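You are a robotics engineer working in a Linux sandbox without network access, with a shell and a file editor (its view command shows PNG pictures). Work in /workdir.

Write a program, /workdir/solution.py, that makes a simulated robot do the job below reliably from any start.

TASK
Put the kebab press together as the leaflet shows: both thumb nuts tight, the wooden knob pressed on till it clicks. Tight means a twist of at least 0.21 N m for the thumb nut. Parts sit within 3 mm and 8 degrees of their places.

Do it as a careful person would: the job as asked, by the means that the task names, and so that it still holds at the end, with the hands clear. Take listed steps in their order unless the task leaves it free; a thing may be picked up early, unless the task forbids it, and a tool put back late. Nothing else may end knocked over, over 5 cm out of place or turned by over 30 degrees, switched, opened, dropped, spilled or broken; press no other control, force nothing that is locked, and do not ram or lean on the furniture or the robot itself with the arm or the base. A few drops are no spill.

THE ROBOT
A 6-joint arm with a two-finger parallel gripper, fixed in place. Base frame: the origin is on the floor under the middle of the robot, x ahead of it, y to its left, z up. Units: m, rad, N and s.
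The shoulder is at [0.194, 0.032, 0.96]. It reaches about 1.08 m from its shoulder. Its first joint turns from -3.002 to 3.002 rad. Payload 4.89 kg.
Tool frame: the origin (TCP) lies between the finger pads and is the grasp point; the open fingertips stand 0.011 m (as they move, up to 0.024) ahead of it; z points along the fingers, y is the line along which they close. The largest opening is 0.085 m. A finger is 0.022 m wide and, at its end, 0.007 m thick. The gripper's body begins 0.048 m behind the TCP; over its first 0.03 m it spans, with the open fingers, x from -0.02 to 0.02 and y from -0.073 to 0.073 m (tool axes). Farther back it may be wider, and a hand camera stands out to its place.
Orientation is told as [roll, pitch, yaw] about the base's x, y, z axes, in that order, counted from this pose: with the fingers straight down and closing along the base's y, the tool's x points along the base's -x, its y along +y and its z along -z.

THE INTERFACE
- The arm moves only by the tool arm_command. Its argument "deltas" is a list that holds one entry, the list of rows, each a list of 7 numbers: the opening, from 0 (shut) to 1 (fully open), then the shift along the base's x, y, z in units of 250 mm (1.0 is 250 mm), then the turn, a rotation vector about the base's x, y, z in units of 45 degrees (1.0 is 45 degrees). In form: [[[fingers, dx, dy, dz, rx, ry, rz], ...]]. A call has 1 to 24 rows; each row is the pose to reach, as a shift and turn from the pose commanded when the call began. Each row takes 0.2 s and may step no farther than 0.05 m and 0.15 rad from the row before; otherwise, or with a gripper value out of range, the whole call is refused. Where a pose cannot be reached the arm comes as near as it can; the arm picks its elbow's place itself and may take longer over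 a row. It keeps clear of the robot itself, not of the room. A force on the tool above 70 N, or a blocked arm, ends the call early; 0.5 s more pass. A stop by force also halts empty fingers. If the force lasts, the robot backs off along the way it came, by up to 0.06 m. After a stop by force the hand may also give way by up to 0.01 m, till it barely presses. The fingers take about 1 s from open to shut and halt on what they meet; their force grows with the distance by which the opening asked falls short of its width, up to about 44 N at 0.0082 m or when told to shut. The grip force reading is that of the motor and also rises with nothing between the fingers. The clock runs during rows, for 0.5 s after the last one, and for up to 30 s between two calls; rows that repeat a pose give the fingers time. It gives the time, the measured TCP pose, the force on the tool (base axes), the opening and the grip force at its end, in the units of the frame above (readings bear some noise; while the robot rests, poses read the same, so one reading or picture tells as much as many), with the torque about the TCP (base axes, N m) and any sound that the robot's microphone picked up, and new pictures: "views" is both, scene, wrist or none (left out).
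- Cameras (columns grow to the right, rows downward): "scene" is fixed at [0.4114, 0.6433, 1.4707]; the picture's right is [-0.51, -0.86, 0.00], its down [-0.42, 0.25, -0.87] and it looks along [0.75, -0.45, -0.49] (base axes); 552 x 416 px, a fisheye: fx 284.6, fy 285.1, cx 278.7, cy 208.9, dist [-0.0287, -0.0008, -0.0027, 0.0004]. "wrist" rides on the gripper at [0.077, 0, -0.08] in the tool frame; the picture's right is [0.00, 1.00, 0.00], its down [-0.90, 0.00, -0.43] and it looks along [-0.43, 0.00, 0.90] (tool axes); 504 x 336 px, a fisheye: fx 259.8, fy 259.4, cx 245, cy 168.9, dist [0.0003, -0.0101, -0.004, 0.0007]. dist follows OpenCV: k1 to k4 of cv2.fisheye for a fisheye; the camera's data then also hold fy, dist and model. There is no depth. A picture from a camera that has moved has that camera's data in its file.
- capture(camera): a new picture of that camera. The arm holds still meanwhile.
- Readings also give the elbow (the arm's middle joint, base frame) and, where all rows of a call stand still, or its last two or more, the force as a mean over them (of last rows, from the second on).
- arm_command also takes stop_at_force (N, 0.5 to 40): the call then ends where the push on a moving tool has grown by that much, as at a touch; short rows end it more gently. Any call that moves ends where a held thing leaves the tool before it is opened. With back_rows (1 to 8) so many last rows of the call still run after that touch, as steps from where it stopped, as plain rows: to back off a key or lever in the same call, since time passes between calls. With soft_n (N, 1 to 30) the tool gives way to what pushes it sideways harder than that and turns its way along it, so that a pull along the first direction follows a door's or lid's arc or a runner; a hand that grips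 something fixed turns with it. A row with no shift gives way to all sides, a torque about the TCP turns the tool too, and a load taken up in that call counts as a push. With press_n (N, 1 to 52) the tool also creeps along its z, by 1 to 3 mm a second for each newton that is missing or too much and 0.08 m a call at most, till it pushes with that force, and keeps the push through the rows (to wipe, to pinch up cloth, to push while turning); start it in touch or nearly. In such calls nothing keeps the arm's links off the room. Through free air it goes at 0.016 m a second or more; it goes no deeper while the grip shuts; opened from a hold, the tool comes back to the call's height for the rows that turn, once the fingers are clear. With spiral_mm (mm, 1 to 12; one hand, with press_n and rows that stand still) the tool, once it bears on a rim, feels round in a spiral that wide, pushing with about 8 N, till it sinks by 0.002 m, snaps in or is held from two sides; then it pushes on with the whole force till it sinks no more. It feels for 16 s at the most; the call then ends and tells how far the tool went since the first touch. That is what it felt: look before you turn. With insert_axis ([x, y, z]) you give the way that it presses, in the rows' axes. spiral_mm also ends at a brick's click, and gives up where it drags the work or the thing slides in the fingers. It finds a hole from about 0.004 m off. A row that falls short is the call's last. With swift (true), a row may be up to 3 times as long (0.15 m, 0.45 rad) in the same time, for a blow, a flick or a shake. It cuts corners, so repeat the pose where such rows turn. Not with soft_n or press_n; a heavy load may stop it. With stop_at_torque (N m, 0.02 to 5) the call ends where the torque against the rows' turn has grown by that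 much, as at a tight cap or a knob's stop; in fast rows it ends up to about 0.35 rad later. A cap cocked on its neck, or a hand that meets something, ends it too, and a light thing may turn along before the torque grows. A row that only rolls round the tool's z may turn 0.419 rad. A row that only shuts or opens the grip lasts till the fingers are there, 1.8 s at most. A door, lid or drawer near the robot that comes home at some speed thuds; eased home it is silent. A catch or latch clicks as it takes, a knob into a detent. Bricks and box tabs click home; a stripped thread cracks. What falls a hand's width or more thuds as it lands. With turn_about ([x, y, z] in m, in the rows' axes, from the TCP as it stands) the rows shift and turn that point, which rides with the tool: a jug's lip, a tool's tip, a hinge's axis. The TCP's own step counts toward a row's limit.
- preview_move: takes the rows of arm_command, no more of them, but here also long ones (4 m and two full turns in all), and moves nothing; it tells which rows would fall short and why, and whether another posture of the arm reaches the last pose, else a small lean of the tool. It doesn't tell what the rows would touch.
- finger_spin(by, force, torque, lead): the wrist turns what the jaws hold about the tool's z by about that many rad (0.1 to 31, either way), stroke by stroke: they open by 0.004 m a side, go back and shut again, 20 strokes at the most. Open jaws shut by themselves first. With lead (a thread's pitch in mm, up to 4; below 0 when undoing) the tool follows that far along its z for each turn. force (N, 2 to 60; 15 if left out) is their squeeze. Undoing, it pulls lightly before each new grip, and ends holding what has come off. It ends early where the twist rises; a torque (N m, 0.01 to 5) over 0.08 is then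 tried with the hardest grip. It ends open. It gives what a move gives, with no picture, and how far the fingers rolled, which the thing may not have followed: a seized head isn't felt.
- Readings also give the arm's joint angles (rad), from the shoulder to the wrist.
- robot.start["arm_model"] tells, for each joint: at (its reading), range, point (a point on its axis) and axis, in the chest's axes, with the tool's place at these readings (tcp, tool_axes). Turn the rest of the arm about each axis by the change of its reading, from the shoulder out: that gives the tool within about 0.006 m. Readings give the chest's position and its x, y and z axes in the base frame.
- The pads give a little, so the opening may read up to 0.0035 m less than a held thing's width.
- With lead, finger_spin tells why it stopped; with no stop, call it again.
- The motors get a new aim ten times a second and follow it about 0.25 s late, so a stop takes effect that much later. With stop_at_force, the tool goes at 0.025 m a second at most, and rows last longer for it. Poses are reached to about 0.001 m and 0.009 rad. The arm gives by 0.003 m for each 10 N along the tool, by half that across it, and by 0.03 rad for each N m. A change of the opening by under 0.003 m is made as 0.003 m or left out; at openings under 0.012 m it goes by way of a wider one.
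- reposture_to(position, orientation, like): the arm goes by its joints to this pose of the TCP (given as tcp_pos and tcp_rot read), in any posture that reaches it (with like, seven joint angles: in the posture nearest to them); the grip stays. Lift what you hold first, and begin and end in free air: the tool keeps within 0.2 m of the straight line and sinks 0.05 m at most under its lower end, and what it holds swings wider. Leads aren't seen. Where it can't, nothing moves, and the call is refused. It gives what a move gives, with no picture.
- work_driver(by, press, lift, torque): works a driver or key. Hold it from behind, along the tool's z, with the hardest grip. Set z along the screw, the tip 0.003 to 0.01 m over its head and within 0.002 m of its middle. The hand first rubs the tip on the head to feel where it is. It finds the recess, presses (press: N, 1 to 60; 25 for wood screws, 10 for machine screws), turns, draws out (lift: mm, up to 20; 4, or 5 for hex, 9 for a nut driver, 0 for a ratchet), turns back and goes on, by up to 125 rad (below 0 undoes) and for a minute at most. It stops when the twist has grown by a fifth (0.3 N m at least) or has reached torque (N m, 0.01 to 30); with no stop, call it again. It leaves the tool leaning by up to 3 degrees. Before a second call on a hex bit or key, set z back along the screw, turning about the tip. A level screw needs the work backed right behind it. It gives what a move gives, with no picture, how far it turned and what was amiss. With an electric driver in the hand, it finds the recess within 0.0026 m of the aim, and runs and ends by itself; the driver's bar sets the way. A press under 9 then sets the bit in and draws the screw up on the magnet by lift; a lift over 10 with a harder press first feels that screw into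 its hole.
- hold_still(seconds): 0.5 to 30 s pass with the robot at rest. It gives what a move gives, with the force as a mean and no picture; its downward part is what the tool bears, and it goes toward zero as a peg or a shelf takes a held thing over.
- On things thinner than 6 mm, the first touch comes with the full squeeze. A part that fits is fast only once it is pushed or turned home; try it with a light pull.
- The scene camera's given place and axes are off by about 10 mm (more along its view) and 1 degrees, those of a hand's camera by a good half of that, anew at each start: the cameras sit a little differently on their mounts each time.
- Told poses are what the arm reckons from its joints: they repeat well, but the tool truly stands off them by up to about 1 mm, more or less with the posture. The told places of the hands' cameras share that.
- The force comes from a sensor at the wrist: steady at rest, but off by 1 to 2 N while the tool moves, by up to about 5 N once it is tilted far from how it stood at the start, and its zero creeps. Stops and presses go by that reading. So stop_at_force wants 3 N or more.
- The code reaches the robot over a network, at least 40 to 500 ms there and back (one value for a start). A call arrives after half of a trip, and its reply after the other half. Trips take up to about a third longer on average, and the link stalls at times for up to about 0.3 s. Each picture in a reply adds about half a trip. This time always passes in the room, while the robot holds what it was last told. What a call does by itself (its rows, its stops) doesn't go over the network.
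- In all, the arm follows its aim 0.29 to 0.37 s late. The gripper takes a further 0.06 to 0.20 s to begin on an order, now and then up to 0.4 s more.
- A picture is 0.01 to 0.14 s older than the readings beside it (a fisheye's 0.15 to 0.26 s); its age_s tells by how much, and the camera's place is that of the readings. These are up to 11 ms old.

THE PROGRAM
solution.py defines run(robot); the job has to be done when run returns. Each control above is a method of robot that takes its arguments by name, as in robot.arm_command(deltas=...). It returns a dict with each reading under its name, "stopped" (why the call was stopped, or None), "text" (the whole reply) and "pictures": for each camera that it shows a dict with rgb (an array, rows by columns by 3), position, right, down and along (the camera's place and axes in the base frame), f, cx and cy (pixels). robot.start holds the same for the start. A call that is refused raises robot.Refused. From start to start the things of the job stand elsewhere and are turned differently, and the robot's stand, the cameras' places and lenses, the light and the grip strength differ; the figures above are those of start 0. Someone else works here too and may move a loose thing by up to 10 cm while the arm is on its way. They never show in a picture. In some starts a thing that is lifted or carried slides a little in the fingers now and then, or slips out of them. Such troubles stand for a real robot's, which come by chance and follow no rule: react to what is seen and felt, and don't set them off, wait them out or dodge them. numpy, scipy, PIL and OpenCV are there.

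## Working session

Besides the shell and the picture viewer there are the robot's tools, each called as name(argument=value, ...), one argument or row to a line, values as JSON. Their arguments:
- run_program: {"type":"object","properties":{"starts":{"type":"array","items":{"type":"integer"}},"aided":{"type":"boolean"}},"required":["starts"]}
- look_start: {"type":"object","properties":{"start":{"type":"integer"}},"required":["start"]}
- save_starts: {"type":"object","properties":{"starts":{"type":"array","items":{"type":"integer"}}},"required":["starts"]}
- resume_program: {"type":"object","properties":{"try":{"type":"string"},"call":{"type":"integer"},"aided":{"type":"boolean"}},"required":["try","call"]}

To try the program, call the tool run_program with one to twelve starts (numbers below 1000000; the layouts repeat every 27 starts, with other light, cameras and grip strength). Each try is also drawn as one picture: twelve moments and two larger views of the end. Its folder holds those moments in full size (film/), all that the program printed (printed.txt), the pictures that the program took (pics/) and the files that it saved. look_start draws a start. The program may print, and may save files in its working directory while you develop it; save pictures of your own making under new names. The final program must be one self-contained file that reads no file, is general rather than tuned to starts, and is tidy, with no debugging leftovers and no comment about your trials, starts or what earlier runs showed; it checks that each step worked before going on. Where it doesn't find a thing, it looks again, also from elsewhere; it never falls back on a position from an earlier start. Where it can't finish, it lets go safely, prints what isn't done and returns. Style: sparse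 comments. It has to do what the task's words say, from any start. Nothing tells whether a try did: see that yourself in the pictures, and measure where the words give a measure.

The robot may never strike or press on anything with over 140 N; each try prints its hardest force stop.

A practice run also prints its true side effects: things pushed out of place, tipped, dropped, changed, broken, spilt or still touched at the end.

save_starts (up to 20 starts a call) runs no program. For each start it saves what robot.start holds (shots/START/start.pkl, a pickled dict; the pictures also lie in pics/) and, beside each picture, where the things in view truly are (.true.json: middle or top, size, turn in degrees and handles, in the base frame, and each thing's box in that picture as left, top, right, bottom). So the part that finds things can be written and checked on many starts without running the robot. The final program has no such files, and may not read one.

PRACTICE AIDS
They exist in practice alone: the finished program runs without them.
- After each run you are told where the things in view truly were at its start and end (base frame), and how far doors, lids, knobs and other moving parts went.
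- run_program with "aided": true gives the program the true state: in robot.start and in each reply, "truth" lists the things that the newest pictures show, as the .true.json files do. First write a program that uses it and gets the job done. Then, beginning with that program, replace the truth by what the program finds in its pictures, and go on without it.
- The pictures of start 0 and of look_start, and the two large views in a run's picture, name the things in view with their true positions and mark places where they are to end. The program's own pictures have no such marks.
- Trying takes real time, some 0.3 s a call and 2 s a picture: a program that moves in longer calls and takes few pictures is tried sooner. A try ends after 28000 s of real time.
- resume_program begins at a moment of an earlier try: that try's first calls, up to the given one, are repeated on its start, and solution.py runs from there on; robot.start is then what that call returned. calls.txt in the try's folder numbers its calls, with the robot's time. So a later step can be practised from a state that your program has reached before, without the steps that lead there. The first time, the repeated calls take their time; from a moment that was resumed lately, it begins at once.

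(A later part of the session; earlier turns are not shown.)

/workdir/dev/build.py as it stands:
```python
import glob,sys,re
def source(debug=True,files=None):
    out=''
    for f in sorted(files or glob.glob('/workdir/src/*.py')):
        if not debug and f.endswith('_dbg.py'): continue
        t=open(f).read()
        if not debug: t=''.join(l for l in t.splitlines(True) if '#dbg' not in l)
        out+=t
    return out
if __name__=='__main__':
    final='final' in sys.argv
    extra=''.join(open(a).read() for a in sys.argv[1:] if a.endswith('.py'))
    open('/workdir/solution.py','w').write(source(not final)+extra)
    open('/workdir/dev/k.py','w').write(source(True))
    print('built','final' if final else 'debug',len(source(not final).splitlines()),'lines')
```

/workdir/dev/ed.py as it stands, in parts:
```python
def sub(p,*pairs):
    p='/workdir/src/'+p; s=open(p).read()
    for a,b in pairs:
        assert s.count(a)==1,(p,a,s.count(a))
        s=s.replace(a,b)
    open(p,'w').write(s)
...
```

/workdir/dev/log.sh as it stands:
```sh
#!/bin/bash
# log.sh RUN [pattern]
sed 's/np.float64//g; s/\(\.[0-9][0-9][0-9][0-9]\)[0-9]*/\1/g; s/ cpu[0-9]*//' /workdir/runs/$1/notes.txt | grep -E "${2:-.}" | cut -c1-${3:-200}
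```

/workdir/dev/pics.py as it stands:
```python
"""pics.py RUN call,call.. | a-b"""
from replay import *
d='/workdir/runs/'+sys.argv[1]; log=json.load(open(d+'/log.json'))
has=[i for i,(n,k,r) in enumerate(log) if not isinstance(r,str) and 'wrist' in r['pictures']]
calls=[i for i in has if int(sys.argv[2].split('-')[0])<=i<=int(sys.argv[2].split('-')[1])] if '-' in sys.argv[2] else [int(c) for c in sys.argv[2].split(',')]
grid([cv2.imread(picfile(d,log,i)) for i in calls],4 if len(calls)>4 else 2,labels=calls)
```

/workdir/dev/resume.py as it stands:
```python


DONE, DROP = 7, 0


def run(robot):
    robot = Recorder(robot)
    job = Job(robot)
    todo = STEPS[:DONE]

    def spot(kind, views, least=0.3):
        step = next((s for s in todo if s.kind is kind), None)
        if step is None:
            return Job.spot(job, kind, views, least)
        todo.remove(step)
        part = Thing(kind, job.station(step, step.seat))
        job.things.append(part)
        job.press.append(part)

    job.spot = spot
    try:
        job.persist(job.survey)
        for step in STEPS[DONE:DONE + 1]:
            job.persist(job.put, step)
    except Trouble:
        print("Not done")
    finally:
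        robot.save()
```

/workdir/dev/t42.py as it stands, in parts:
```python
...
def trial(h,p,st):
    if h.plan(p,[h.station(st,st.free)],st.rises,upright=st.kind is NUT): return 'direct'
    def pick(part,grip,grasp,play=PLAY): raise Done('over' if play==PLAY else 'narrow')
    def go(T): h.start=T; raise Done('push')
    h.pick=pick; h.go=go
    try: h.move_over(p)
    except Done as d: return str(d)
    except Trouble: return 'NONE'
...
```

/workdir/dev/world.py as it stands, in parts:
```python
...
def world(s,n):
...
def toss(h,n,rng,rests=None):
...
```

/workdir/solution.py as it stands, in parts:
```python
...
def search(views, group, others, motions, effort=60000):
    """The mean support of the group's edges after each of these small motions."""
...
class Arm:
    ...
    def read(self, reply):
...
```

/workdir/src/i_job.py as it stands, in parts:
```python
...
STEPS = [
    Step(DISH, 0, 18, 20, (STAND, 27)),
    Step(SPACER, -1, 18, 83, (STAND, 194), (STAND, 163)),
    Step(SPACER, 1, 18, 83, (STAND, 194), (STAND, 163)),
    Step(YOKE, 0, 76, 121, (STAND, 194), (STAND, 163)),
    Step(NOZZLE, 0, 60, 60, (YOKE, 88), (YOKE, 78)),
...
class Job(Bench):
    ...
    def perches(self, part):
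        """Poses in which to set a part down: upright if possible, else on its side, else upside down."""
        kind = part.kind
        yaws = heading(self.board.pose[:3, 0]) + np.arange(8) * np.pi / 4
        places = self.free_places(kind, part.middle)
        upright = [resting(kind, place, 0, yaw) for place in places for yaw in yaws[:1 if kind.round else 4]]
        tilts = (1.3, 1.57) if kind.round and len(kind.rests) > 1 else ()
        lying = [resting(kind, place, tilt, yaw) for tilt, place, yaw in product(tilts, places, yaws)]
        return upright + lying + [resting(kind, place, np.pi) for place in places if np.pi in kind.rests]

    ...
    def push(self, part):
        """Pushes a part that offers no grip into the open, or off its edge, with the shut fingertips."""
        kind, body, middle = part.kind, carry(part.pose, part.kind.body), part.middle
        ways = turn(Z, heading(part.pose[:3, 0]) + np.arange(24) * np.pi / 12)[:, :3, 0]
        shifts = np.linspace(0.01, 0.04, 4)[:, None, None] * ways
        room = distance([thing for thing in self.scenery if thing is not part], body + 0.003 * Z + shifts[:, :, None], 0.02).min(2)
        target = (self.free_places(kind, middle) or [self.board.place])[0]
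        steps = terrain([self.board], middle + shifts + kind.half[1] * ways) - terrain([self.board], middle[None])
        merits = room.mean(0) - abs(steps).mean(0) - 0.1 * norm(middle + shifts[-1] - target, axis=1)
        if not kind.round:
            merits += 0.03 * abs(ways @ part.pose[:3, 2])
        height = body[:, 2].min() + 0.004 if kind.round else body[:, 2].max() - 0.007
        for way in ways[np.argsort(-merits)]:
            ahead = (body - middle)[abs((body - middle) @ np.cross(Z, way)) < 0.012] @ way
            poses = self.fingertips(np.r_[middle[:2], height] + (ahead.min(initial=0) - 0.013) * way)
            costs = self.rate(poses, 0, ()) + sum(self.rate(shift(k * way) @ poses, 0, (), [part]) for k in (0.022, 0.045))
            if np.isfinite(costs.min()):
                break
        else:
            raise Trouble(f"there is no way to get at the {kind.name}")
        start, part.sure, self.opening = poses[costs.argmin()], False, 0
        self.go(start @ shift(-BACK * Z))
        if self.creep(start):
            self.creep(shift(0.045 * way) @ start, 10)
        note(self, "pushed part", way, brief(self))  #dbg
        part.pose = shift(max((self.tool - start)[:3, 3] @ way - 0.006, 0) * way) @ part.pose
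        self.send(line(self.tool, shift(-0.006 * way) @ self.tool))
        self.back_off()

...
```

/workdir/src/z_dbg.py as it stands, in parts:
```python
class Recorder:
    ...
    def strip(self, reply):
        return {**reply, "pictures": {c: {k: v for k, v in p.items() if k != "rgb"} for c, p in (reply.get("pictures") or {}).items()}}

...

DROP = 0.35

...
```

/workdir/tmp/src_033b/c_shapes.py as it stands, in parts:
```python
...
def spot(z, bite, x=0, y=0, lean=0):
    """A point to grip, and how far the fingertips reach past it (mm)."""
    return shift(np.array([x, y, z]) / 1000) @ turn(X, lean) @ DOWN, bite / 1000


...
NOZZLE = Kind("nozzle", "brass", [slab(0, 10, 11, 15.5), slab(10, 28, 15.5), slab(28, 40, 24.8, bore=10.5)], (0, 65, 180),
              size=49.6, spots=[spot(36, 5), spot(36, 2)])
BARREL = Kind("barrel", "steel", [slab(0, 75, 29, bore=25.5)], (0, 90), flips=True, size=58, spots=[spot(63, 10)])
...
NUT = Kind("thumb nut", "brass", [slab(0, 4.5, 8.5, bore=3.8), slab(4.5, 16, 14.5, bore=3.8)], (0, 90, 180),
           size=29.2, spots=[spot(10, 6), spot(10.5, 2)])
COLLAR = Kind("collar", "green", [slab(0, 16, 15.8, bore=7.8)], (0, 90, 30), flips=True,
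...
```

resume_program(
  try="034_start107",
  call=365,
  aided=true,
)

```text
start 107: the program ran to its end; ended at 2217 s after 278 calls; force stops 0; side effects: none; picture: runs/035_start107/film.png
truly, at the start (base frame, m): press stand middle [0.805, -0.15, 0.849], turned -90.0 degrees; steel dish middle [0.651, -0.181, 0.764], turned -144.0 degrees; black spacer middle [0.987, 0.061, 0.753], turned 93.0 degrees; black spacer middle [0.709, 0.063, 0.781], turned 167.0 degrees; wide yoke middle [0.875, 0.11, 0.772], turned -90.0 degrees; brass nozzle middle [0.675, -0.31, 0.78], turned -90.0 degrees; steel barrel middle [0.793, -0.342, 0.789], turned 20.0 degrees; white piston middle [0.94, -0.203, 0.814], turned -150.0 degrees; red crossbar middle [0.78, 0.11, 0.773], turned -90.0 degrees; green collar middle [0.676, 0.126, 0.76], turned 127.0 degrees; thumb nut middle [0.881, -0.394, 0.76], turned -90.0 degrees; thumb nut middle [0.769, -0.436, 0.76], turned 172.0 degrees; wooden knob middle [1.012, -0.417, 0.758], turned 116.0 degrees; white plate rest middle [0.83, 0.11, 0.759], turned -90.0 degrees
truly, at the end (base frame, m): press stand middle [0.805, -0.15, 0.849], turned -90.0 degrees; steel dish middle [0.804, -0.15, 0.782], turned 137.0 degrees; black spacer middle [0.804, -0.221, 0.799], turned 128.0 degrees; wide yoke middle [0.805, -0.15, 0.834], turned -90.0 degrees; steel barrel middle [0.804, -0.148, 0.877], turned 34.0 degrees; white piston middle [0.804, -0.148, 0.914], turned -151.0 degrees; red crossbar middle [0.76, 0.111, 0.783], turned -91.0 degrees; green collar middle [0.676, 0.126, 0.76], turned 127.0 degrees; thumb nut middle [0.881, -0.394, 0.76], turned -90.0 degrees; thumb nut middle [0.769, -0.436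, 0.76], turned 172.0 degrees; wooden knob middle [1.012, -0.417, 0.758], turned 116.0 degrees; yellow napkin middle [1.037, -0.743, 0.758], its own corners [[1.005, -0.767, 0.741], [0.922, -0.708, 0.753], [1.111, -0.771, 0.758], [1.134, -0.809, 0.741]], 20% lying open; white nozzle holder middle [0.675, -0.31, 0.765], turned -90.0 degrees
Mishap: there is no place to look from.
Mishap: there is no place to look from.
Mishap: the stand is not in sight.
Mishap: there is no place to look from.
Mishap: there is no place to look from.
Mishap: the stand is not in sight.
Mishap: the stand is not in sight.
Not done
```

```bash
cd /workdir/dev; export OMP_NUM_THREADS=1 OPENBLAS_NUM_THREADS=1; ./log.sh 035_start107 . 200 | head -40; python3 pics.py 035_start107 0-22
```

```text
[0 1107s] TROUBLE there is no place to look from 
[1 1110s] TROUBLE there is no place to look from 
[23 1180s] locate 0.2 stand [ 0.8049 -0.1494  0.849 ] t0 err[-0.1  0.6  0. ] tt0
[50 1287s] seek 0.23 stand [ 0.8052 -0.1524  0.849 ] t0 err[ 0.2 -2.4 -0. ] tt0
[56 1306s] locate 0.15 stand [ 0.8052 -0.1492  0.849 ] t0 err[0.2 0.8 0. ] tt0
[67 1370s] locate 0.15 stand [ 0.8052 -0.1492  0.849 ] t0 err[0.2 0.8 0. ] tt0
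[77 1403s] locate 0.15 stand [ 0.8052 -0.1492  0.849 ] t0 err[0.2 0.8 0. ] tt0
[89 1446s] locate 0.15 stand [ 0.8052 -0.1492  0.849 ] t0 err[0.2 0.8 0. ] tt0
[89 1446s] TROUBLE the stand is not in sight 
[90 1448s] TROUBLE there is no place to look from 
[91 1451s] TROUBLE there is no place to look from 
[115 1528s] locate 0.19 stand [ 0.8041 -0.1489  0.849 ] t0 err[-0.9  1.1  0. ] tt0
[142 1641s] seek 0.21 stand [ 0.8052 -0.1517  0.849 ] t0 err[ 0.2 -1.7 -0. ] tt0
[148 1660s] locate 0.15 stand [ 0.8048 -0.1492  0.849 ] t0 err[-0.2  0.8  0. ] tt0
[159 1725s] locate 0.15 stand [ 0.8048 -0.1492  0.849 ] t0 err[-0.2  0.8  0. ] tt0
[170 1762s] locate 0.15 stand [ 0.8048 -0.1492  0.849 ] t0 err[-0.2  0.8  0. ] tt0
[182 1802s] seek 0.24 stand [ 0.7789 -0.2128  0.849 ] t0 err[-26.1 -62.8  -0. ] tt0
[188 1821s] seek 0.22 stand [ 0.8306 -0.2152  0.849 ] t0 err[ 25.6 -65.2   0. ] tt0
[195 1869s] locate 0.15 stand [ 0.805  -0.1488  0.849 ] t0 err[ 0.   1.2 -0. ] tt0
[195 1869s] TROUBLE the stand is not in sight 
[215 1960s] locate 0.19 stand [ 0.805 -0.15   0.849] t0 err[ 0. -0.  0.] tt0
[242 2072s] seek 0.23 stand [ 0.8049 -0.1516  0.849 ] t0 err[-0.1 -1.6 -0. ] tt0
[248 2091s] locate 0.14 stand [ 0.805  -0.1487  0.849 ] t0 err[0.  1.3 0. ] tt0
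[258 2153s] locate 0.14 stand [ 0.805  -0.1487  0.849 ] t0 err[0.  1.3 0. ] tt0
[268 2188s] locate 0.14 stand [ 0.805  -0.1487  0.849 ] t0 err[0.  1.3 0. ] tt0
[278 2217s] locate 0.14 stand [ 0.805  -0.1487  0.849 ] t0 err[0.  1.3 0. ] tt0
[278 2217s] TROUBLE the stand is not in sight 
```

View /workdir/tmp/m.png

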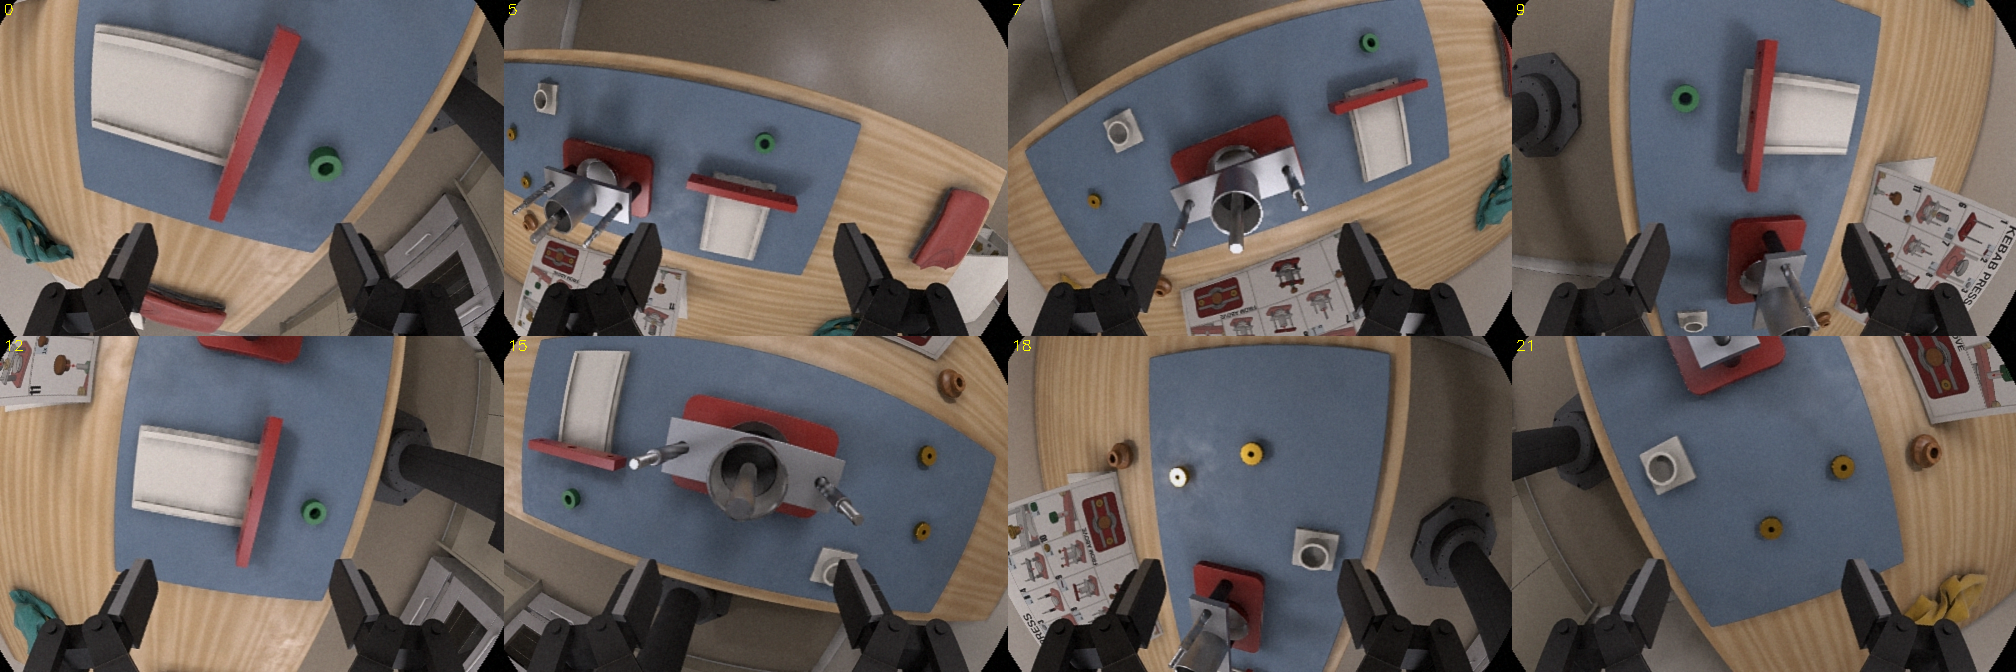

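```bash
cd /workdir; export OMP_NUM_THREADS=1 OPENBLAS_NUM_THREADS=1; sed -i 's/return Job.spot(job, kind, views, least)/return Job.spot(job, kind, views, 0.12 if kind is STAND else least)/; s/^    job.spot = spot/    job.spot = spot\n    job.rise(1.08)/' dev/resume.py; python3 dev/build.py dev/resume.py
```

```text
built debug 1785 lines
```

resume_program(
  try="034_start107",
  call=365,
  aided=true,
)

```text
start 107: the program ran to its end; ended at 1454 s after 104 calls; force stops 0; side effects: none; picture: runs/036_start107/film.png
truly, at the start (base frame, m): press stand middle [0.805, -0.15, 0.849], turned -90.0 degrees; steel dish middle [0.651, -0.181, 0.764], turned -144.0 degrees; black spacer middle [0.987, 0.061, 0.753], turned 93.0 degrees; black spacer middle [0.709, 0.063, 0.781], turned 167.0 degrees; wide yoke middle [0.875, 0.11, 0.772], turned -90.0 degrees; brass nozzle middle [0.675, -0.31, 0.78], turned -90.0 degrees; steel barrel middle [0.793, -0.342, 0.789], turned 20.0 degrees; white piston middle [0.94, -0.203, 0.814], turned -150.0 degrees; red crossbar middle [0.78, 0.11, 0.773], turned -90.0 degrees; green collar middle [0.676, 0.126, 0.76], turned 127.0 degrees; thumb nut middle [0.881, -0.394, 0.76], turned -90.0 degrees; thumb nut middle [0.769, -0.436, 0.76], turned 172.0 degrees; wooden knob middle [1.012, -0.417, 0.758], turned 116.0 degrees; white plate rest middle [0.83, 0.11, 0.759], turned -90.0 degrees
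truly, at the end (base frame, m): press stand middle [0.805, -0.15, 0.849], turned -90.0 degrees; steel dish middle [0.804, -0.15, 0.782], turned 137.0 degrees; black spacer middle [0.804, -0.221, 0.799], turned 128.0 degrees; wide yoke middle [0.805, -0.15, 0.834], turned -90.0 degrees; steel barrel middle [0.804, -0.148, 0.877], turned 34.0 degrees; white piston middle [0.805, -0.149, 0.915], turned -151.0 degrees; red crossbar middle [0.806, -0.15, 0.922], turned -90.0 degrees; green collar middle [0.676, 0.126, 0.76], turned 127.0 degrees; thumb nut middle [0.881, -0.394, 0.76], turned -90.0 degrees; thumb nut middle [0.769, -0.436, 0.76], turned 172.0 degrees; wooden knob middle [1.012, -0.417, 0.758], turned 116.0 degrees; blue prep board middle [0.775, -0.15, 0.746], turned -90.0 degrees; white nozzle holder middle [0.675, -0.31, 0.765], turned -90.0 degrees; leaflet middle [1.116, -0.167, 0.873], turned -84.0 degrees; white plate rest middle [0.83, 0.11, 0.759], turned -90.0 degrees
```

```bash
cd /workdir/dev; ./log.sh 036_start107 . 200 | head -70
```

```text
[20 1171s] locate 0.17 stand [ 0.805  -0.1496  0.849 ] t0 err[-0.   0.4  0. ] tt0
[20 1171s] locate 0.29 crossbar [0.7601 0.1124 0.7829] t90 err[ 0.1  1.4 -0.1] tt90
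[20 1171s] mount [ 0.9 -4.7 -3.5 -8.8 -0.4  1.9]
[20 1171s] locate 0.52 collar [0.6759 0.1264 0.76  ] t0 err[-0.1  0.4  0. ] tt0
[20 1171s] locate 0.48 thumb nut [ 0.7689 -0.4359  0.76  ] t0 err[-0.1  0.1  0. ] tt0
[20 1171s] locate 0.35 thumb nut [ 0.8817 -0.3937  0.76  ] t0 err[0.7 0.3 0. ] tt0
[20 1171s] locate 0.37 knob [ 1.0127 -0.4171  0.758 ] t180 err[ 0.7 -0.1  0. ] tt180
[32 1233s] mount [ 0.6 -4.6 -2.9 -8.   0.7  1.7]
[32 1233s] stand stand [ 0.8052 -0.1495  0.849 ] t0 err[0.2 0.5 0. ] tt0
[43 1274s] seek 0.31 crossbar [0.7596 0.1108 0.7829] t90 err[-0.4 -0.2 -0.1] tt90
[50 1296s] locate 0.43 crossbar [0.7599 0.1108 0.7829] t90 err[-0.1 -0.2 -0.1] tt90
[53 1309s] pushed part [ 1.    -0.008  0.   ] F[-1.1, 0.1, 0.8] M[-0.01, -0.09, 0.02] w0.0000  
[62 1329s] locate 0.41 crossbar [0.7987 0.1106 0.7829] t90 err[ 0.7 -0.4 -0.1] tt90
[65 1347s] pushed part [-1.     -0.0029  0.    ] F[-0.5, 0.2, 1.0] M[0.02, -0.1, 0.01] w0.0000  
[74 1368s] locate 0.41 crossbar [0.7601 0.11   0.7829] t90 err[ 0.1  0.  -0.1] tt90
[77 1386s] pushed part [1.     0.0006 0.    ] F[-0.5, 0.5, 1.4] M[-0.09, -0.08, 0.02] w0.0000  
[86 1407s] locate 0.57 crossbar [0.7989 0.1099 0.773 ] t0 err[-0.1 -0.1 -0. ] tt0
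[86 1407s] == crossbar [0.185 0.002 0.    0.014]
[88 1412s] confirm 0.58 crossbar [0.799  0.1101 0.773 ] t0 err[ 0.   0.1 -0. ] tt0
[91 1418s] gripped 0.0339 [-0.3319  0.2945  0.1742] [-0.7  0.1  1.7]
[92 1420s] bias 0.55 [ 0.3  0.  -1.2  1.1 -5.2  1.4] crossbar [0.7994 0.1099 0.7734] t0 err[ 0.4 -0.1  0.4] tt0
[95 1429s] held SLID 0.26 0.59 [0.2 0.  3.6 0.  0.  0. ] crossbar [ 0.8056 -0.1494  0.9926] t0 err[-0.4  0.6 -1.4] tt0
[97 1432s] held  0.61 0.61 [0. 0. 0. 0. 0. 0.] crossbar [ 0.8045 -0.1496  0.9959] t0 err[-0.5  0.4 -1.1] tt0
[97 1432s] red 0 0
[99 1436s] entry 225 at 223.7 off [-0.1005  0.1678] F[0.1, -0.1, -0.3] M[0.0, 0.03, 0.02] w0.0339 stopped in row 4: touch 
[100 1447s] SPIRAL 162.2 [0.7882 0.8233] F[-1.4, 0.2, 0.1] M[-0.03, -0.12, 0.0] w0.0339 stopped in row 2: it sank and bears again, or is held from two sides; the commanded pose is now the measured one
[100 1447s] entry 194 at 162.2 off [0.7882 0.8233] F[-1.4, 0.2, 0.1] M[-0.03, -0.12, 0.0] w0.0339 stopped in row 2: it sank and bears again, or is held from two sides; the commanded pose is now the me
[101 1448s] down at 162.3 F[-0.8, 1.0, 0.9] M[-0.17, -0.1, 0.03] w0.0339 stopped in row 2: touch 
[104 1454s] confirm 0.46 crossbar [ 0.8056 -0.1498  0.922 ] t0 err[-0.4  0.2  0. ] tt0
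[104 1454s] seated [-0.3042 -0.4572] [-0.0769 -0.2881]
```

```bash
cd /workdir; export OMP_NUM_THREADS=1 OPENBLAS_NUM_THREADS=1; sed -i 's/body\[:, 2\].max() - 0.007$/body[:, 2].max() - 0.004/' src/i_job.py; grep -n "max() - 0.004" src/i_job.py; sed -i 's/^DONE, DROP = 7/DONE, DROP = 8/; s/DONE:DONE + 1/DONE:DONE + 2/' dev/resume.py; python3 dev/build.py dev/resume.py
```

```text
194:        height = body[:, 2].min() + 0.004 if kind.round else body[:, 2].max() - 0.004
built debug 1785 lines
```

resume_program(
  try="034_start102",
  call=474,
  aided=true,
)

```text
start 102: the program ran to its end; ended at 4080 s after 746 calls; force stops 0; side effects: none; picture: runs/037_start102/film.png
truly, at the start (base frame, m): press stand middle [0.693, -0.269, 0.849], turned -24.0 degrees; steel dish middle [0.484, -0.272, 0.764], turned -135.0 degrees; black spacer middle [0.792, 0.033, 0.781], turned 178.0 degrees; black spacer middle [0.521, -0.018, 0.781], turned 168.0 degrees; wide yoke middle [0.726, -0.011, 0.772], turned -88.0 degrees; brass nozzle middle [0.54, -0.437, 0.78], turned -88.0 degrees; steel barrel middle [0.776, -0.441, 0.789], turned -118.0 degrees; white piston middle [0.745, -0.541, 0.814], turned -92.0 degrees; red crossbar middle [0.631, -0.014, 0.773], turned -88.0 degrees; green collar middle [0.465, -0.049, 0.76], turned -109.0 degrees; thumb nut middle [0.616, -0.513, 0.76], turned -85.0 degrees; thumb nut middle [0.627, -0.577, 0.76], turned 13.0 degrees; wooden knob middle [0.485, -0.632, 0.77], turned 35.0 degrees; white nozzle holder middle [0.54, -0.437, 0.765], turned -88.0 degrees
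truly, at the end (base frame, m): press stand middle [0.693, -0.269, 0.849], turned -24.0 degrees; steel dish middle [0.691, -0.27, 0.782], turned -118.0 degrees; black spacer middle [0.758, -0.299, 0.799], turned 148.0 degrees; black spacer middle [0.627, -0.24, 0.799], turned 134.0 degrees; wide yoke middle [0.693, -0.269, 0.834], turned 156.0 degrees; steel barrel middle [0.692, -0.27, 0.877], turned -114.0 degrees; white piston middle [0.692, -0.27, 0.914], turned -29.0 degrees; red crossbar middle [0.693, -0.269, 0.922], turned 156.0 degrees; green collar middle [0.465, -0.049, 0.76], turned -109.0 degrees; thumb nut middle [0.627, -0.24, 0.937], turned -145.0 degrees; thumb nut middle [0.627, -0.577, 0.76], turned 13.0 degrees; wooden knob middle [0.484, -0.632, 0.77], turned 35.0 degrees; blue prep board middle [0.635, -0.274, 0.746], turned -88.0 degrees; white nozzle holder middle [0.537, -0.434, 0.765], turned -89.0 degrees; white plate rest middle [0.681, -0.013, 0.759], turned -88.0 degrees; leaflet middle [0.975, -0.234, 0.873], turned -90.0 degrees
Mishap: there is no good grip on the thumb nut.
Mishap: there is no good grip on the thumb nut.
Mishap: there is no good grip on the thumb nut.
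Mishap: there is no good grip on the thumb nut.
Mishap: the thumb nut does not come tight.
Mishap: the thumb nut is not on its seat.
Mishap: the thumb nut is not on its seat.
Not done
```

```bash
cd /workdir/dev; ./log.sh 037_start102 . 170 | head -110
```

```text
[20 1575s] locate 0.25 stand [ 0.6931 -0.2689  0.849 ] t0 err[0.1 0.1 0. ] tt0
[20 1575s] mount [-1.5 -3.   0.8 -7.5  2.1  8.1]
[20 1575s] locate 0.48 collar [ 0.4655 -0.0491  0.76  ] t0 err[ 0.5 -0.1 -0. ] tt0
[20 1575s] locate 0.52 thumb nut [ 0.6269 -0.576   0.76  ] t0 err[-0.1  1.  -0. ] tt0
[20 1575s] locate 0.25 thumb nut [ 0.5562 -0.4122  0.76  ] t0 err[ -2.8  -2.2 -16. ] tt132
[20 1575s] locate 0.42 knob [ 0.4843 -0.6327  0.77  ] t0 err[ 0.3 -0.7  0. ] tt0
[33 1644s] mount [-2.3 -1.7  1.2 -3.6  5.4  9. ]
[33 1644s] stand stand [ 0.6929 -0.2691  0.849 ] t0 err[-0.1 -0.1  0. ] tt0
[43 1683s] seek 0.31 thumb nut [ 0.5579 -0.412   0.76  ] t0 err[ -1.1  -2.  -16. ] tt132
[49 1706s] locate 0.33 thumb nut [ 0.5571 -0.4131  0.7728] t44 err[-1.9 -3.1 -3.2] tt132
[59 1744s] locate 0.33 thumb nut [ 0.5571 -0.4131  0.7728] t44 err[-1.9 -3.1 -3.2] tt132
[68 1775s] seek 0.23 thumb nut [ 0.9659 -0.836   0.7545] t90 err[ 338.9 -259.    -5.5] tt0
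[75 1805s] locate 0.33 thumb nut [ 0.5571 -0.4131  0.7728] t44 err[-1.9 -3.1 -3.2] tt132
[86 1851s] locate 0.33 thumb nut [ 0.5571 -0.4131  0.7728] t44 err[-1.9 -3.1 -3.2] tt132
[95 1878s] seek 0.26 thumb nut [ 0.8728 -0.7959  0.7545] t90 err[ 245.8 -218.9   -5.5] tt0
[103 1917s] locate 0.33 thumb nut [ 0.5571 -0.4131  0.7728] t44 err[-1.9 -3.1 -3.2] tt132
[114 1968s] locate 0.33 thumb nut [ 0.5571 -0.4131  0.7728] t44 err[-1.9 -3.1 -3.2] tt132
[114 1968s] move over [ 0.642  -0.4747  0.752 ] 1.0 [0.191 0.298 0.    0.014]
[117 1981s] confirm 0.37 thumb nut [ 0.5567 -0.4137  0.7728] t44 err[-2.3 -3.7 -3.2] tt132
[120 1987s] gripped 0.0296 [-0.4165 -0.5083 -0.0967] [ 0.2 -0.1  1.2]
[121 1989s] bias 0.21 [-0.4  0.1 -0.1 -0.3  2.9  0.1] thumb nut [ 0.5564 -0.4131  0.7727] t44 err[-2.6 -3.1 -3.3] tt132
[124 1996s] held  0.49 0.5 [-0.2   0.    0.2   0.    6.25  0.  ] thumb nut [ 0.6425 -0.4752  0.7802] t0 err[-0.5 -0.2 -4.8] tt176
[135 2026s] locate 0.43 thumb nut [ 0.6419 -0.4746  0.76  ] t180 err[-0.1 -0.6 -0. ] tt180
[135 2026s] move over [ 0.56   -0.4174  0.768 ] -1.0 [0.269 0.119 0.    0.014]
[137 2032s] confirm 0.42 thumb nut [ 0.6419 -0.4749  0.76  ] t180 err[-0.1 -0.9 -0. ] tt180
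[140 2038s] gripped 0.0299 [-0.5287 -0.255  -0.1244] [-0.4 -0.4  0.5]
[141 2040s] bias 0.31 [ 0.2  0.   0.2  0.8 -1.4 -0. ] thumb nut [ 0.6415 -0.4748  0.7601] t180 err[-0.5 -0.8  0.1] tt180
[145 2048s] held SLID 0.22 0.27 [-0.4  0.   1.2  0.  12.5  0. ] thumb nut [ 0.5612 -0.417   0.7814] t179 err[-0.8 -1.  -1.6] tt162
[147 2051s] held  0.29 0.29 [0. 0. 0. 0. 0. 0.] thumb nut [ 0.5605 -0.4176  0.7817] t180 err[-0.5 -0.6 -1.3] tt162
[158 2078s] locate 0.31 thumb nut [ 0.5585 -0.4172  0.774 ] t46 err[-1.5 -2.2 -3. ] tt131
[158 2078s] move over [ 0.642  -0.4747  0.752 ] 1.0 [0.18  0.286 0.    0.014]
[160 2089s] confirm 0.31 thumb nut [ 0.5577 -0.4181  0.774 ] t46 err[-2.3 -3.1 -3. ] tt131
[163 2096s] gripped 0.0299 [ 0.1253  0.0018 -0.1538] [-0.1  0.3  1.4]
[164 2097s] bias 0.19 [-0.5 -0.1 -0.3  0.3  1.2 -0.1] thumb nut [ 0.5581 -0.4172  0.7741] t46 err[-1.9 -3.2 -2.9] tt130
[167 2105s] held  0.48 0.49 [ -0.4   0.    0.6   0.  -12.5   0. ] thumb nut [ 0.6422 -0.475   0.7802] t0 err[-0.8 -1.  -4.8] tt176
[178 2134s] locate 0.44 thumb nut [ 0.6422 -0.4743  0.76  ] t180 err[ 0.2 -0.3 -0. ] tt180
[178 2134s] move over [ 0.5793 -0.3967  0.768 ] -1.0 [0.268 0.117 0.    0.014]
[180 2140s] confirm 0.37 thumb nut [ 0.6411 -0.4741  0.76  ] t180 err[-0.9 -0.1 -0. ] tt180
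[183 2146s] gripped 0.0291 [-1.2682 -0.3651  0.1754] [-1.  -0.3 -0.1]
[184 2148s] bias 0.33 [-0.  -0.   0.5  0.1  4.   0. ] thumb nut [ 0.6409 -0.474   0.7598] t180 err[-0.1 -1.  -0.2] tt180
[187 2154s] held  0.52 0.52 [0. 0. 0. 0. 0. 0.] thumb nut [ 0.5792 -0.3962  0.7801] t180 err[ 0.2 -0.2  0.1] tt180
[190 2162s] TROUBLE there is no good grip on the thumb nut 
[210 2227s] confirm 0.4 stand [ 0.6928 -0.2691  0.849 ] t0 err[-0.2 -0.1  0. ] tt0
[210 2227s] confirm 0.39 stand [ 0.6928 -0.2691  0.849 ] t0 err[-0.2 -0.1 -0. ] tt0
[216 2251s] confirm 0.41 stand [ 0.6928 -0.2693  0.849 ] t0 err[-0.2 -0.3  0. ] tt0
[216 2251s] confirm 0.41 stand [ 0.6928 -0.2693  0.849 ] t0 err[-0.2 -0.3 -0. ] tt0
[216 2251s] confirm 0.11 thumb nut [ 0.6261 -0.2405  0.939 ] t0 err[ 47.1 155.5 179. ] tt180
[216 2251s] confirm 0.49 collar [ 0.4657 -0.0489  0.76  ] t0 err[ 0.7  0.1 -0. ] tt0
[216 2251s] confirm 0.48 thumb nut [ 0.6272 -0.5758  0.76  ] t0 err[ 0.2  1.2 -0. ] tt0
[216 2251s] confirm 0.45 knob [ 0.4847 -0.6321  0.77  ] t0 err[ 0.7 -0.1  0. ] tt0
[216 2251s] confirm 0.41 thumb nut [ 0.5798 -0.3958  0.76  ] t180 err[ 0.8  0.2 -0. ] tt180
[223 2281s] locate 0.42 thumb nut [ 0.5795 -0.3958  0.76  ] t180 err[ 0.5  0.2 -0. ] tt180
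[223 2281s] move over [ 0.6613 -0.454   0.768 ] -1.0 [0.267 0.117 0.    0.014]
[225 2290s] confirm 0.41 thumb nut [ 0.5793 -0.3966  0.76  ] t180 err[ 0.3 -0.6 -0. ] tt180
[228 2297s] gripped 0.0299 [-0.0367  0.1142  0.0776] [-0.7  0.   0.2]
[229 2298s] bias 0.31 [ 0.3 -0.1 -0.  -1.5 -3.6 -0. ] thumb nut [ 0.5794 -0.397   0.7602] t180 err[-0.6 -1.   0.2] tt180
[232 2305s] held  0.57 0.57 [0. 0. 0. 0. 0. 0.] thumb nut [ 0.6613 -0.4542  0.7798] t180 err[-0.7 -0.2 -0.2] tt179
[243 2336s] locate 0.45 thumb nut [ 0.662  -0.4539  0.76  ] t180 err[-0.   0.1 -0. ] tt180
[243 2336s] move over [ 0.5793 -0.3967  0.768 ] -1.0 [0.267 0.117 0.    0.014]
[245 2341s] confirm 0.41 thumb nut [ 0.6614 -0.4543  0.76  ] t180 err[-0.6 -0.3 -0. ] tt180
[248 2348s] gripped 0.0299 [ 0.1325  0.0643 -0.5219] [-0.1 -0.2  0.2]
[249 2349s] bias 0.32 [ 0.3 -0.1  0.2 -0.3 -1.8 -0. ] thumb nut [ 0.6615 -0.4546  0.7601] t180 err[-0.5 -0.6  0.1] tt180
[252 2356s] held  0.51 0.52 [0.  0.  0.2 0.  0.  0. ] thumb nut [ 0.5791 -0.3973  0.7796] t180 err[ 0.1 -0.3  0.6] tt180
[263 2387s] locate 0.43 thumb nut [ 0.5793 -0.3965  0.76  ] t180 err[ 0.3 -0.5 -0. ] tt180
[263 2387s] move over [ 0.6613 -0.454   0.768 ] -1.0 [0.268 0.117 0.    0.014]
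[265 2397s] confirm 0.42 thumb nut [ 0.5786 -0.3968  0.76  ] t180 err[-0.4 -0.8 -0. ] tt180
[268 2403s] gripped 0.0299 [ 0.1727 -0.0216  0.0785] [-0.2 -0.6  0. ]
[269 2404s] bias 0.31 [ 0.3  0.1  0.2  0.9 -2.7 -0. ] thumb nut [ 0.5786 -0.3971  0.7601] t180 err[-0.4 -1.1  0.1] tt180
[272 2411s] held  0.52 0.52 [-0.4  0.   0.6  0.   0.   0. ] thumb nut [ 0.6616 -0.4547  0.7802] t180 err[-0.4 -0.7  0.2] tt180
[283 2442s] locate 0.44 thumb nut [ 0.6619 -0.4531  0.76  ] t180 err[-0.1 -0.1 -0. ] tt180
[283 2442s] move over [ 0.5793 -0.3967  0.768 ] -1.0 [0.268 0.118 0.    0.014]
[285 2448s] confirm 0.42 thumb nut [ 0.6609 -0.4532  0.76  ] t180 err[-1.1 -0.2 -0. ] tt180
[288 2454s] gripped 0.0299 [ 0.9379  0.7396 -0.2208] [0.1 0.5 0.6]
[289 2456s] bias 0.31 [ 0.4 -0.1  0.3  0.3 -2.4 -0. ] thumb nut [ 0.6613 -0.4541  0.7599] t180 err[-0.7 -1.1 -0.1] tt180
[292 2463s] held  0.48 0.5 [0.  0.  0.2 0.  0.  0. ] thumb nut [ 0.579  -0.3972  0.7803] t180 err[ 0.  -0.2  0.3] tt180
[295 2471s] TROUBLE there is no good grip on the thumb nut 
[316 2535s] confirm 0.42 stand [ 0.6931 -0.2691  0.849 ] t0 err[ 0.1 -0.1  0. ] tt0
[316 2535s] confirm 0.42 stand [ 0.6931 -0.2691  0.849 ] t0 err[ 0.1 -0.1 -0. ] tt0
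[322 2559s] confirm 0.42 stand [ 0.6929 -0.2692  0.849 ] t0 err[-0.1 -0.2 -0. ] tt0
[322 2559s] confirm 0.42 stand [ 0.6929 -0.2692  0.849 ] t0 err[-0.1 -0.2 -0. ] tt0
[322 2559s] confirm 0.12 thumb nut [ 0.6269 -0.2398  0.939 ] t0 err[ 47.9 156.2 179. ] tt180
[322 2559s] confirm 0.52 collar [ 0.4658 -0.0488  0.76  ] t0 err[ 0.8  0.2 -0. ] tt0
[322 2559s] confirm 0.49 thumb nut [ 0.6271 -0.5758  0.76  ] t0 err[ 0.1  1.2 -0. ] tt0
[322 2559s] confirm 0.44 knob [ 0.4844 -0.6323  0.77  ] t0 err[ 0.4 -0.3  0. ] tt0
[322 2559s] confirm 0.41 thumb nut [ 0.5796 -0.3961  0.76  ] t180 err[ 0.6 -0.1 -0. ] tt180
[329 2592s] locate 0.43 thumb nut [ 0.5794 -0.3963  0.76  ] t180 err[ 0.4 -0.3 -0. ] tt180
[329 2592s] move over [ 0.6613 -0.454   0.768 ] -1.0 [0.267 0.117 0.    0.014]
[331 2597s] confirm 0.43 thumb nut [ 0.579  -0.3967  0.76  ] t180 err[ 0.  -0.7 -0. ] tt180
[334 2604s] gripped 0.0299 [-0.1695 -0.0114 -1.1228] [-0.5 -0.1  0.2]
[335 2605s] bias 0.3 [ 0.4  0.   0.1  0.6 -3.8 -0. ] thumb nut [ 0.5787 -0.3969  0.7601] t180 err[-0.3 -0.9  0.1] tt180
[338 2612s] held  0.55 0.55 [-0.2  0.   0.4  0.   0.   0. ] thumb nut [ 0.6616 -0.4541  0.7799] t180 err[-0.4 -1.1 -0.1] tt179
[349 2642s] locate 0.43 thumb nut [ 0.6618 -0.4537  0.76  ] t180 err[-0.2 -0.7 -0. ] tt180
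[349 2642s] move over [ 0.5793 -0.3967  0.768 ] -1.0 [0.267 0.117 0.    0.014]
[351 2647s] confirm 0.43 thumb nut [ 0.661  -0.4538  0.76  ] t180 err[-1.  -0.8 -0. ] tt180
[354 2654s] gripped 0.0299 [-0.0631 -0.0279  0.4782] [ 0.1 -1.3  0.3]
[355 2655s] bias 0.3 [ 0.2  0.2 -0.1  0.5 -3.7 -0. ] thumb nut [ 0.6614 -0.4543  0.7597] t180 err[-0.6 -0.3 -0.3] tt180
[358 2662s] held  0.49 0.49 [0. 0. 0. 0. 0. 0.] thumb nut [ 0.5796 -0.3969  0.7803] t180 err[-0.4 -0.9  0.3] tt179
[369 2695s] locate 0.43 thumb nut [ 0.5792 -0.3965  0.76  ] t180 err[ 0.2 -0.5 -0. ] tt180
[369 2695s] move over [ 0.6613 -0.454   0.768 ] -1.0 [0.268 0.118 0.    0.014]
[371 2700s] confirm 0.39 thumb nut [ 0.5782 -0.3962  0.76  ] t180 err[-0.8 -0.2 -0. ] tt180
[374 2707s] gripped 0.0291 [-0.5975 -0.4116  0.3793] [ 0.1 -0.8  0.4]
[375 2708s] bias 0.32 [ 0.3 -0.   0.4 -1.5 -1.  -0. ] thumb nut [ 0.5778 -0.3962  0.7599] t180 err[-0.2 -1.2 -0.1] tt180
[378 2715s] held  0.59 0.59 [0. 0. 0. 0. 0. 0.] thumb nut [ 0.6609 -0.4532  0.7798] t180 err[-0.1 -0.2 -0.2] tt180
[389 2745s] locate 0.45 thumb nut [ 0.6613 -0.4535  0.76  ] t180 err[ 0.3  0.5 -0. ] tt180
[389 2745s] move over [ 0.5793 -0.3967  0.768 ] -1.0 [0.267 0.117 0.    0.014]
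[391 2750s] confirm 0.41 thumb nut [ 0.6613 -0.4545  0.76  ] t180 err[ 0.3 -0.5 -0. ] tt180
[394 2756s] gripped 0.0296 [-0.1748  0.7534  0.6811] [ 0.2 -0.3  0.3]
[395 2758s] bias 0.31 [ 0.3  0.1  0.2 -1.  -2.4 -0. ] thumb nut [ 0.6617 -0.4548  0.7602] t180 err[-0.3 -0.8  0.2] tt180
[398 2765s] held  0.52 0.52 [-0.4  0.   0.6  0.   0.   0. ] thumb nut [ 0.5796 -0.3967  0.7799] t180 err[-0.4 -0.7 -0.1] tt180
[401 2773s] TROUBLE there is no good grip on the thumb nut 
```

```bash
cd /workdir/dev; export OMP_NUM_THREADS=1 OPENBLAS_NUM_THREADS=1; cat > e.py <<'EOF'
from ed import *
sub('c_shapes.py',('spots=[spot(10, 6), spot(10.5, 2)])','spots=[spot(10, 6), spot(10.5, 2), spot(7.5, 2)])'))
sub('i_job.py',('tilts = (1.3, 1.57) if','tilts = (1.3, 1.57, 1.8) if'))
EOF
python3 e.py; cat > t51.py <<'EOF'
"""which perch does move_over choose, by kind and attitude"""
from t42 import *
import collections
rng=np.random.default_rng(1)
for n,rests in ((8,[np.pi]),(8,[np.pi/2]),(4,[np.pi]),(4,[np.radians(65)]),(11,[np.pi]),(11,[np.radians(102)]),(11,[np.radians(64)]),(6,[np.radians(99)]),(5,[np.pi/2]),(10,[np.pi/2]),(1,[np.pi/2]),(0,[np.pi])):
    C=collections.Counter(); t0=time.time()
    for i in range(10):
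        s=int(rng.choice([0,2,4,5,6,7,8,11,13,18,19,21,22,25]))
        try: h=world(s,n); p=toss(h,n,rng,rests)
        except (ValueError,IndexError): continue
        got=[]; K.note=lambda *a:got.append(round(np.degrees(np.arccos(np.clip(a[3],-1,1)))))
        r=trial(h,p,STEPS[n]); C[(r,*got)]+=1
    print(STEPS[n].kind.name,np.degrees(rests),dict(C),round(time.time()-t0),flush=True)
EOF
timeout 550 python3 t51.py; sed -n '1,3p;220,224p' ../runs/037_start102/calls.txt; wc -l ../runs/037_start102/calls.txt
```

```text
thumb nut [180.] {('over', 90): 10} 4
thumb nut [90.] {('NONE',): 1, ('over', 0): 4, ('over', 74): 5} 3
nozzle [180.] {('over', 180): 8, ('over', 74): 1, ('NONE',): 1} 7
nozzle [65.] {('over', 0): 3, ('over', 74): 1, ('direct',): 6} 1
knob [180.] {('over', 74): 10} 2
knob [102.] {('over', 74): 6, ('direct',): 2, ('over', 103): 1, ('NONE',): 1} 3
knob [64.] {('direct',): 8, ('over', 74): 2} 1
piston [99.] {('direct',): 3, ('over', 74): 5, ('narrow', 74): 1, ('over', 0): 1} 1
barrel [90.] {('over', 74): 5, ('direct',): 5} 1
collar [90.] {('direct',): 10} 2
spacer [90.] {('direct',): 10} 1
dish [180.] {('push',): 10} 2
1 3.4 s arm_command
2 4.8 s arm_command
3 6.8 s arm_command
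220 641.8 s arm_command
221 646.0 s arm_command
222 647.3 s arm_command
223 651.1 s arm_command
224 652.4 s arm_command
1220 ../runs/037_start102/calls.txt
```

```bash
cd /workdir/dev; export OMP_NUM_THREADS=1 OPENBLAS_NUM_THREADS=1; pkill -f grab.py; cat > e.py <<'EOF'
from ed import *
sub('c_shapes.py',('spots=[spot(36, 5), spot(36, 2)])','spots=[spot(36, 5), spot(36, 2), spot(31, 2)])'))
sub('z_dbg.py',('DROP = 0.35','DROP = 0'))
EOF
python3 e.py; sed -i 's/^for n,rests in .*/for n,rests in ((4,[np.pi]),(4,[np.radians(65)]),(4,[0.0])):/' t51.py; timeout 100 python3 t51.py
cd ..; cp -r src tmp/src_038; python3 dev/build.py final; python3 - <<'EOF'
import ast,re
s=open('/workdir/solution.py').read(); ast.parse(s)
print([ (i+1,l.strip()[:60]) for i,l in enumerate(s.split('\n')) if re.search(r'note\(|dbg|truth|Recorder|open\(|DROP|\.told|self\.cost',l)])
print(max(map(len,s.split('\n'))), sum(len(l)>130 for l in s.split('\n')))
EOF
python3 -m pyflakes solution.py 2>&1 | head; python3 -c "import solution"; tail -20 solution.py
```

```text
nozzle [180.] {('over', 90): 8, ('over', 74): 2} 3
nozzle [65.] {('direct',): 8, ('over', 0): 1, ('NONE',): 1} 3
nozzle [0.] {('direct',): 10} 2
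built final 1654 lines
[]
145 7
python3.13: No module named pyflakes
                return action(*arguments)
            except MISHAPS as trouble:
                print(f"Mishap: {trouble}.")
        raise Trouble("it failed too often")


def run(robot):
    job = Job(robot)
    try:
        job.persist(job.survey)
        for step in STEPS:
            job.persist(job.put, step)
    except Trouble:
        print("Not done:", ", ".join(step.kind.name for step in STEPS[max(len(job.press) - 1, 0):]))
    finally:
        try:
            job.empty_hand()
            job.rise(1.1)
        except MISHAPS as trouble:
            print(f"The hand is not drawn back: {trouble}.")
```

```bash
cd /workdir; wc -l solution.py; grep -n "dbg\|DROP\|open(" solution.py | head; ls runs 2>/dev/null | tail -3; ls
```

```text
1654 solution.py
035_start107
036_start107
037_start102
dev
pics
runs
shots
solution.py
src
start0
tmp
```

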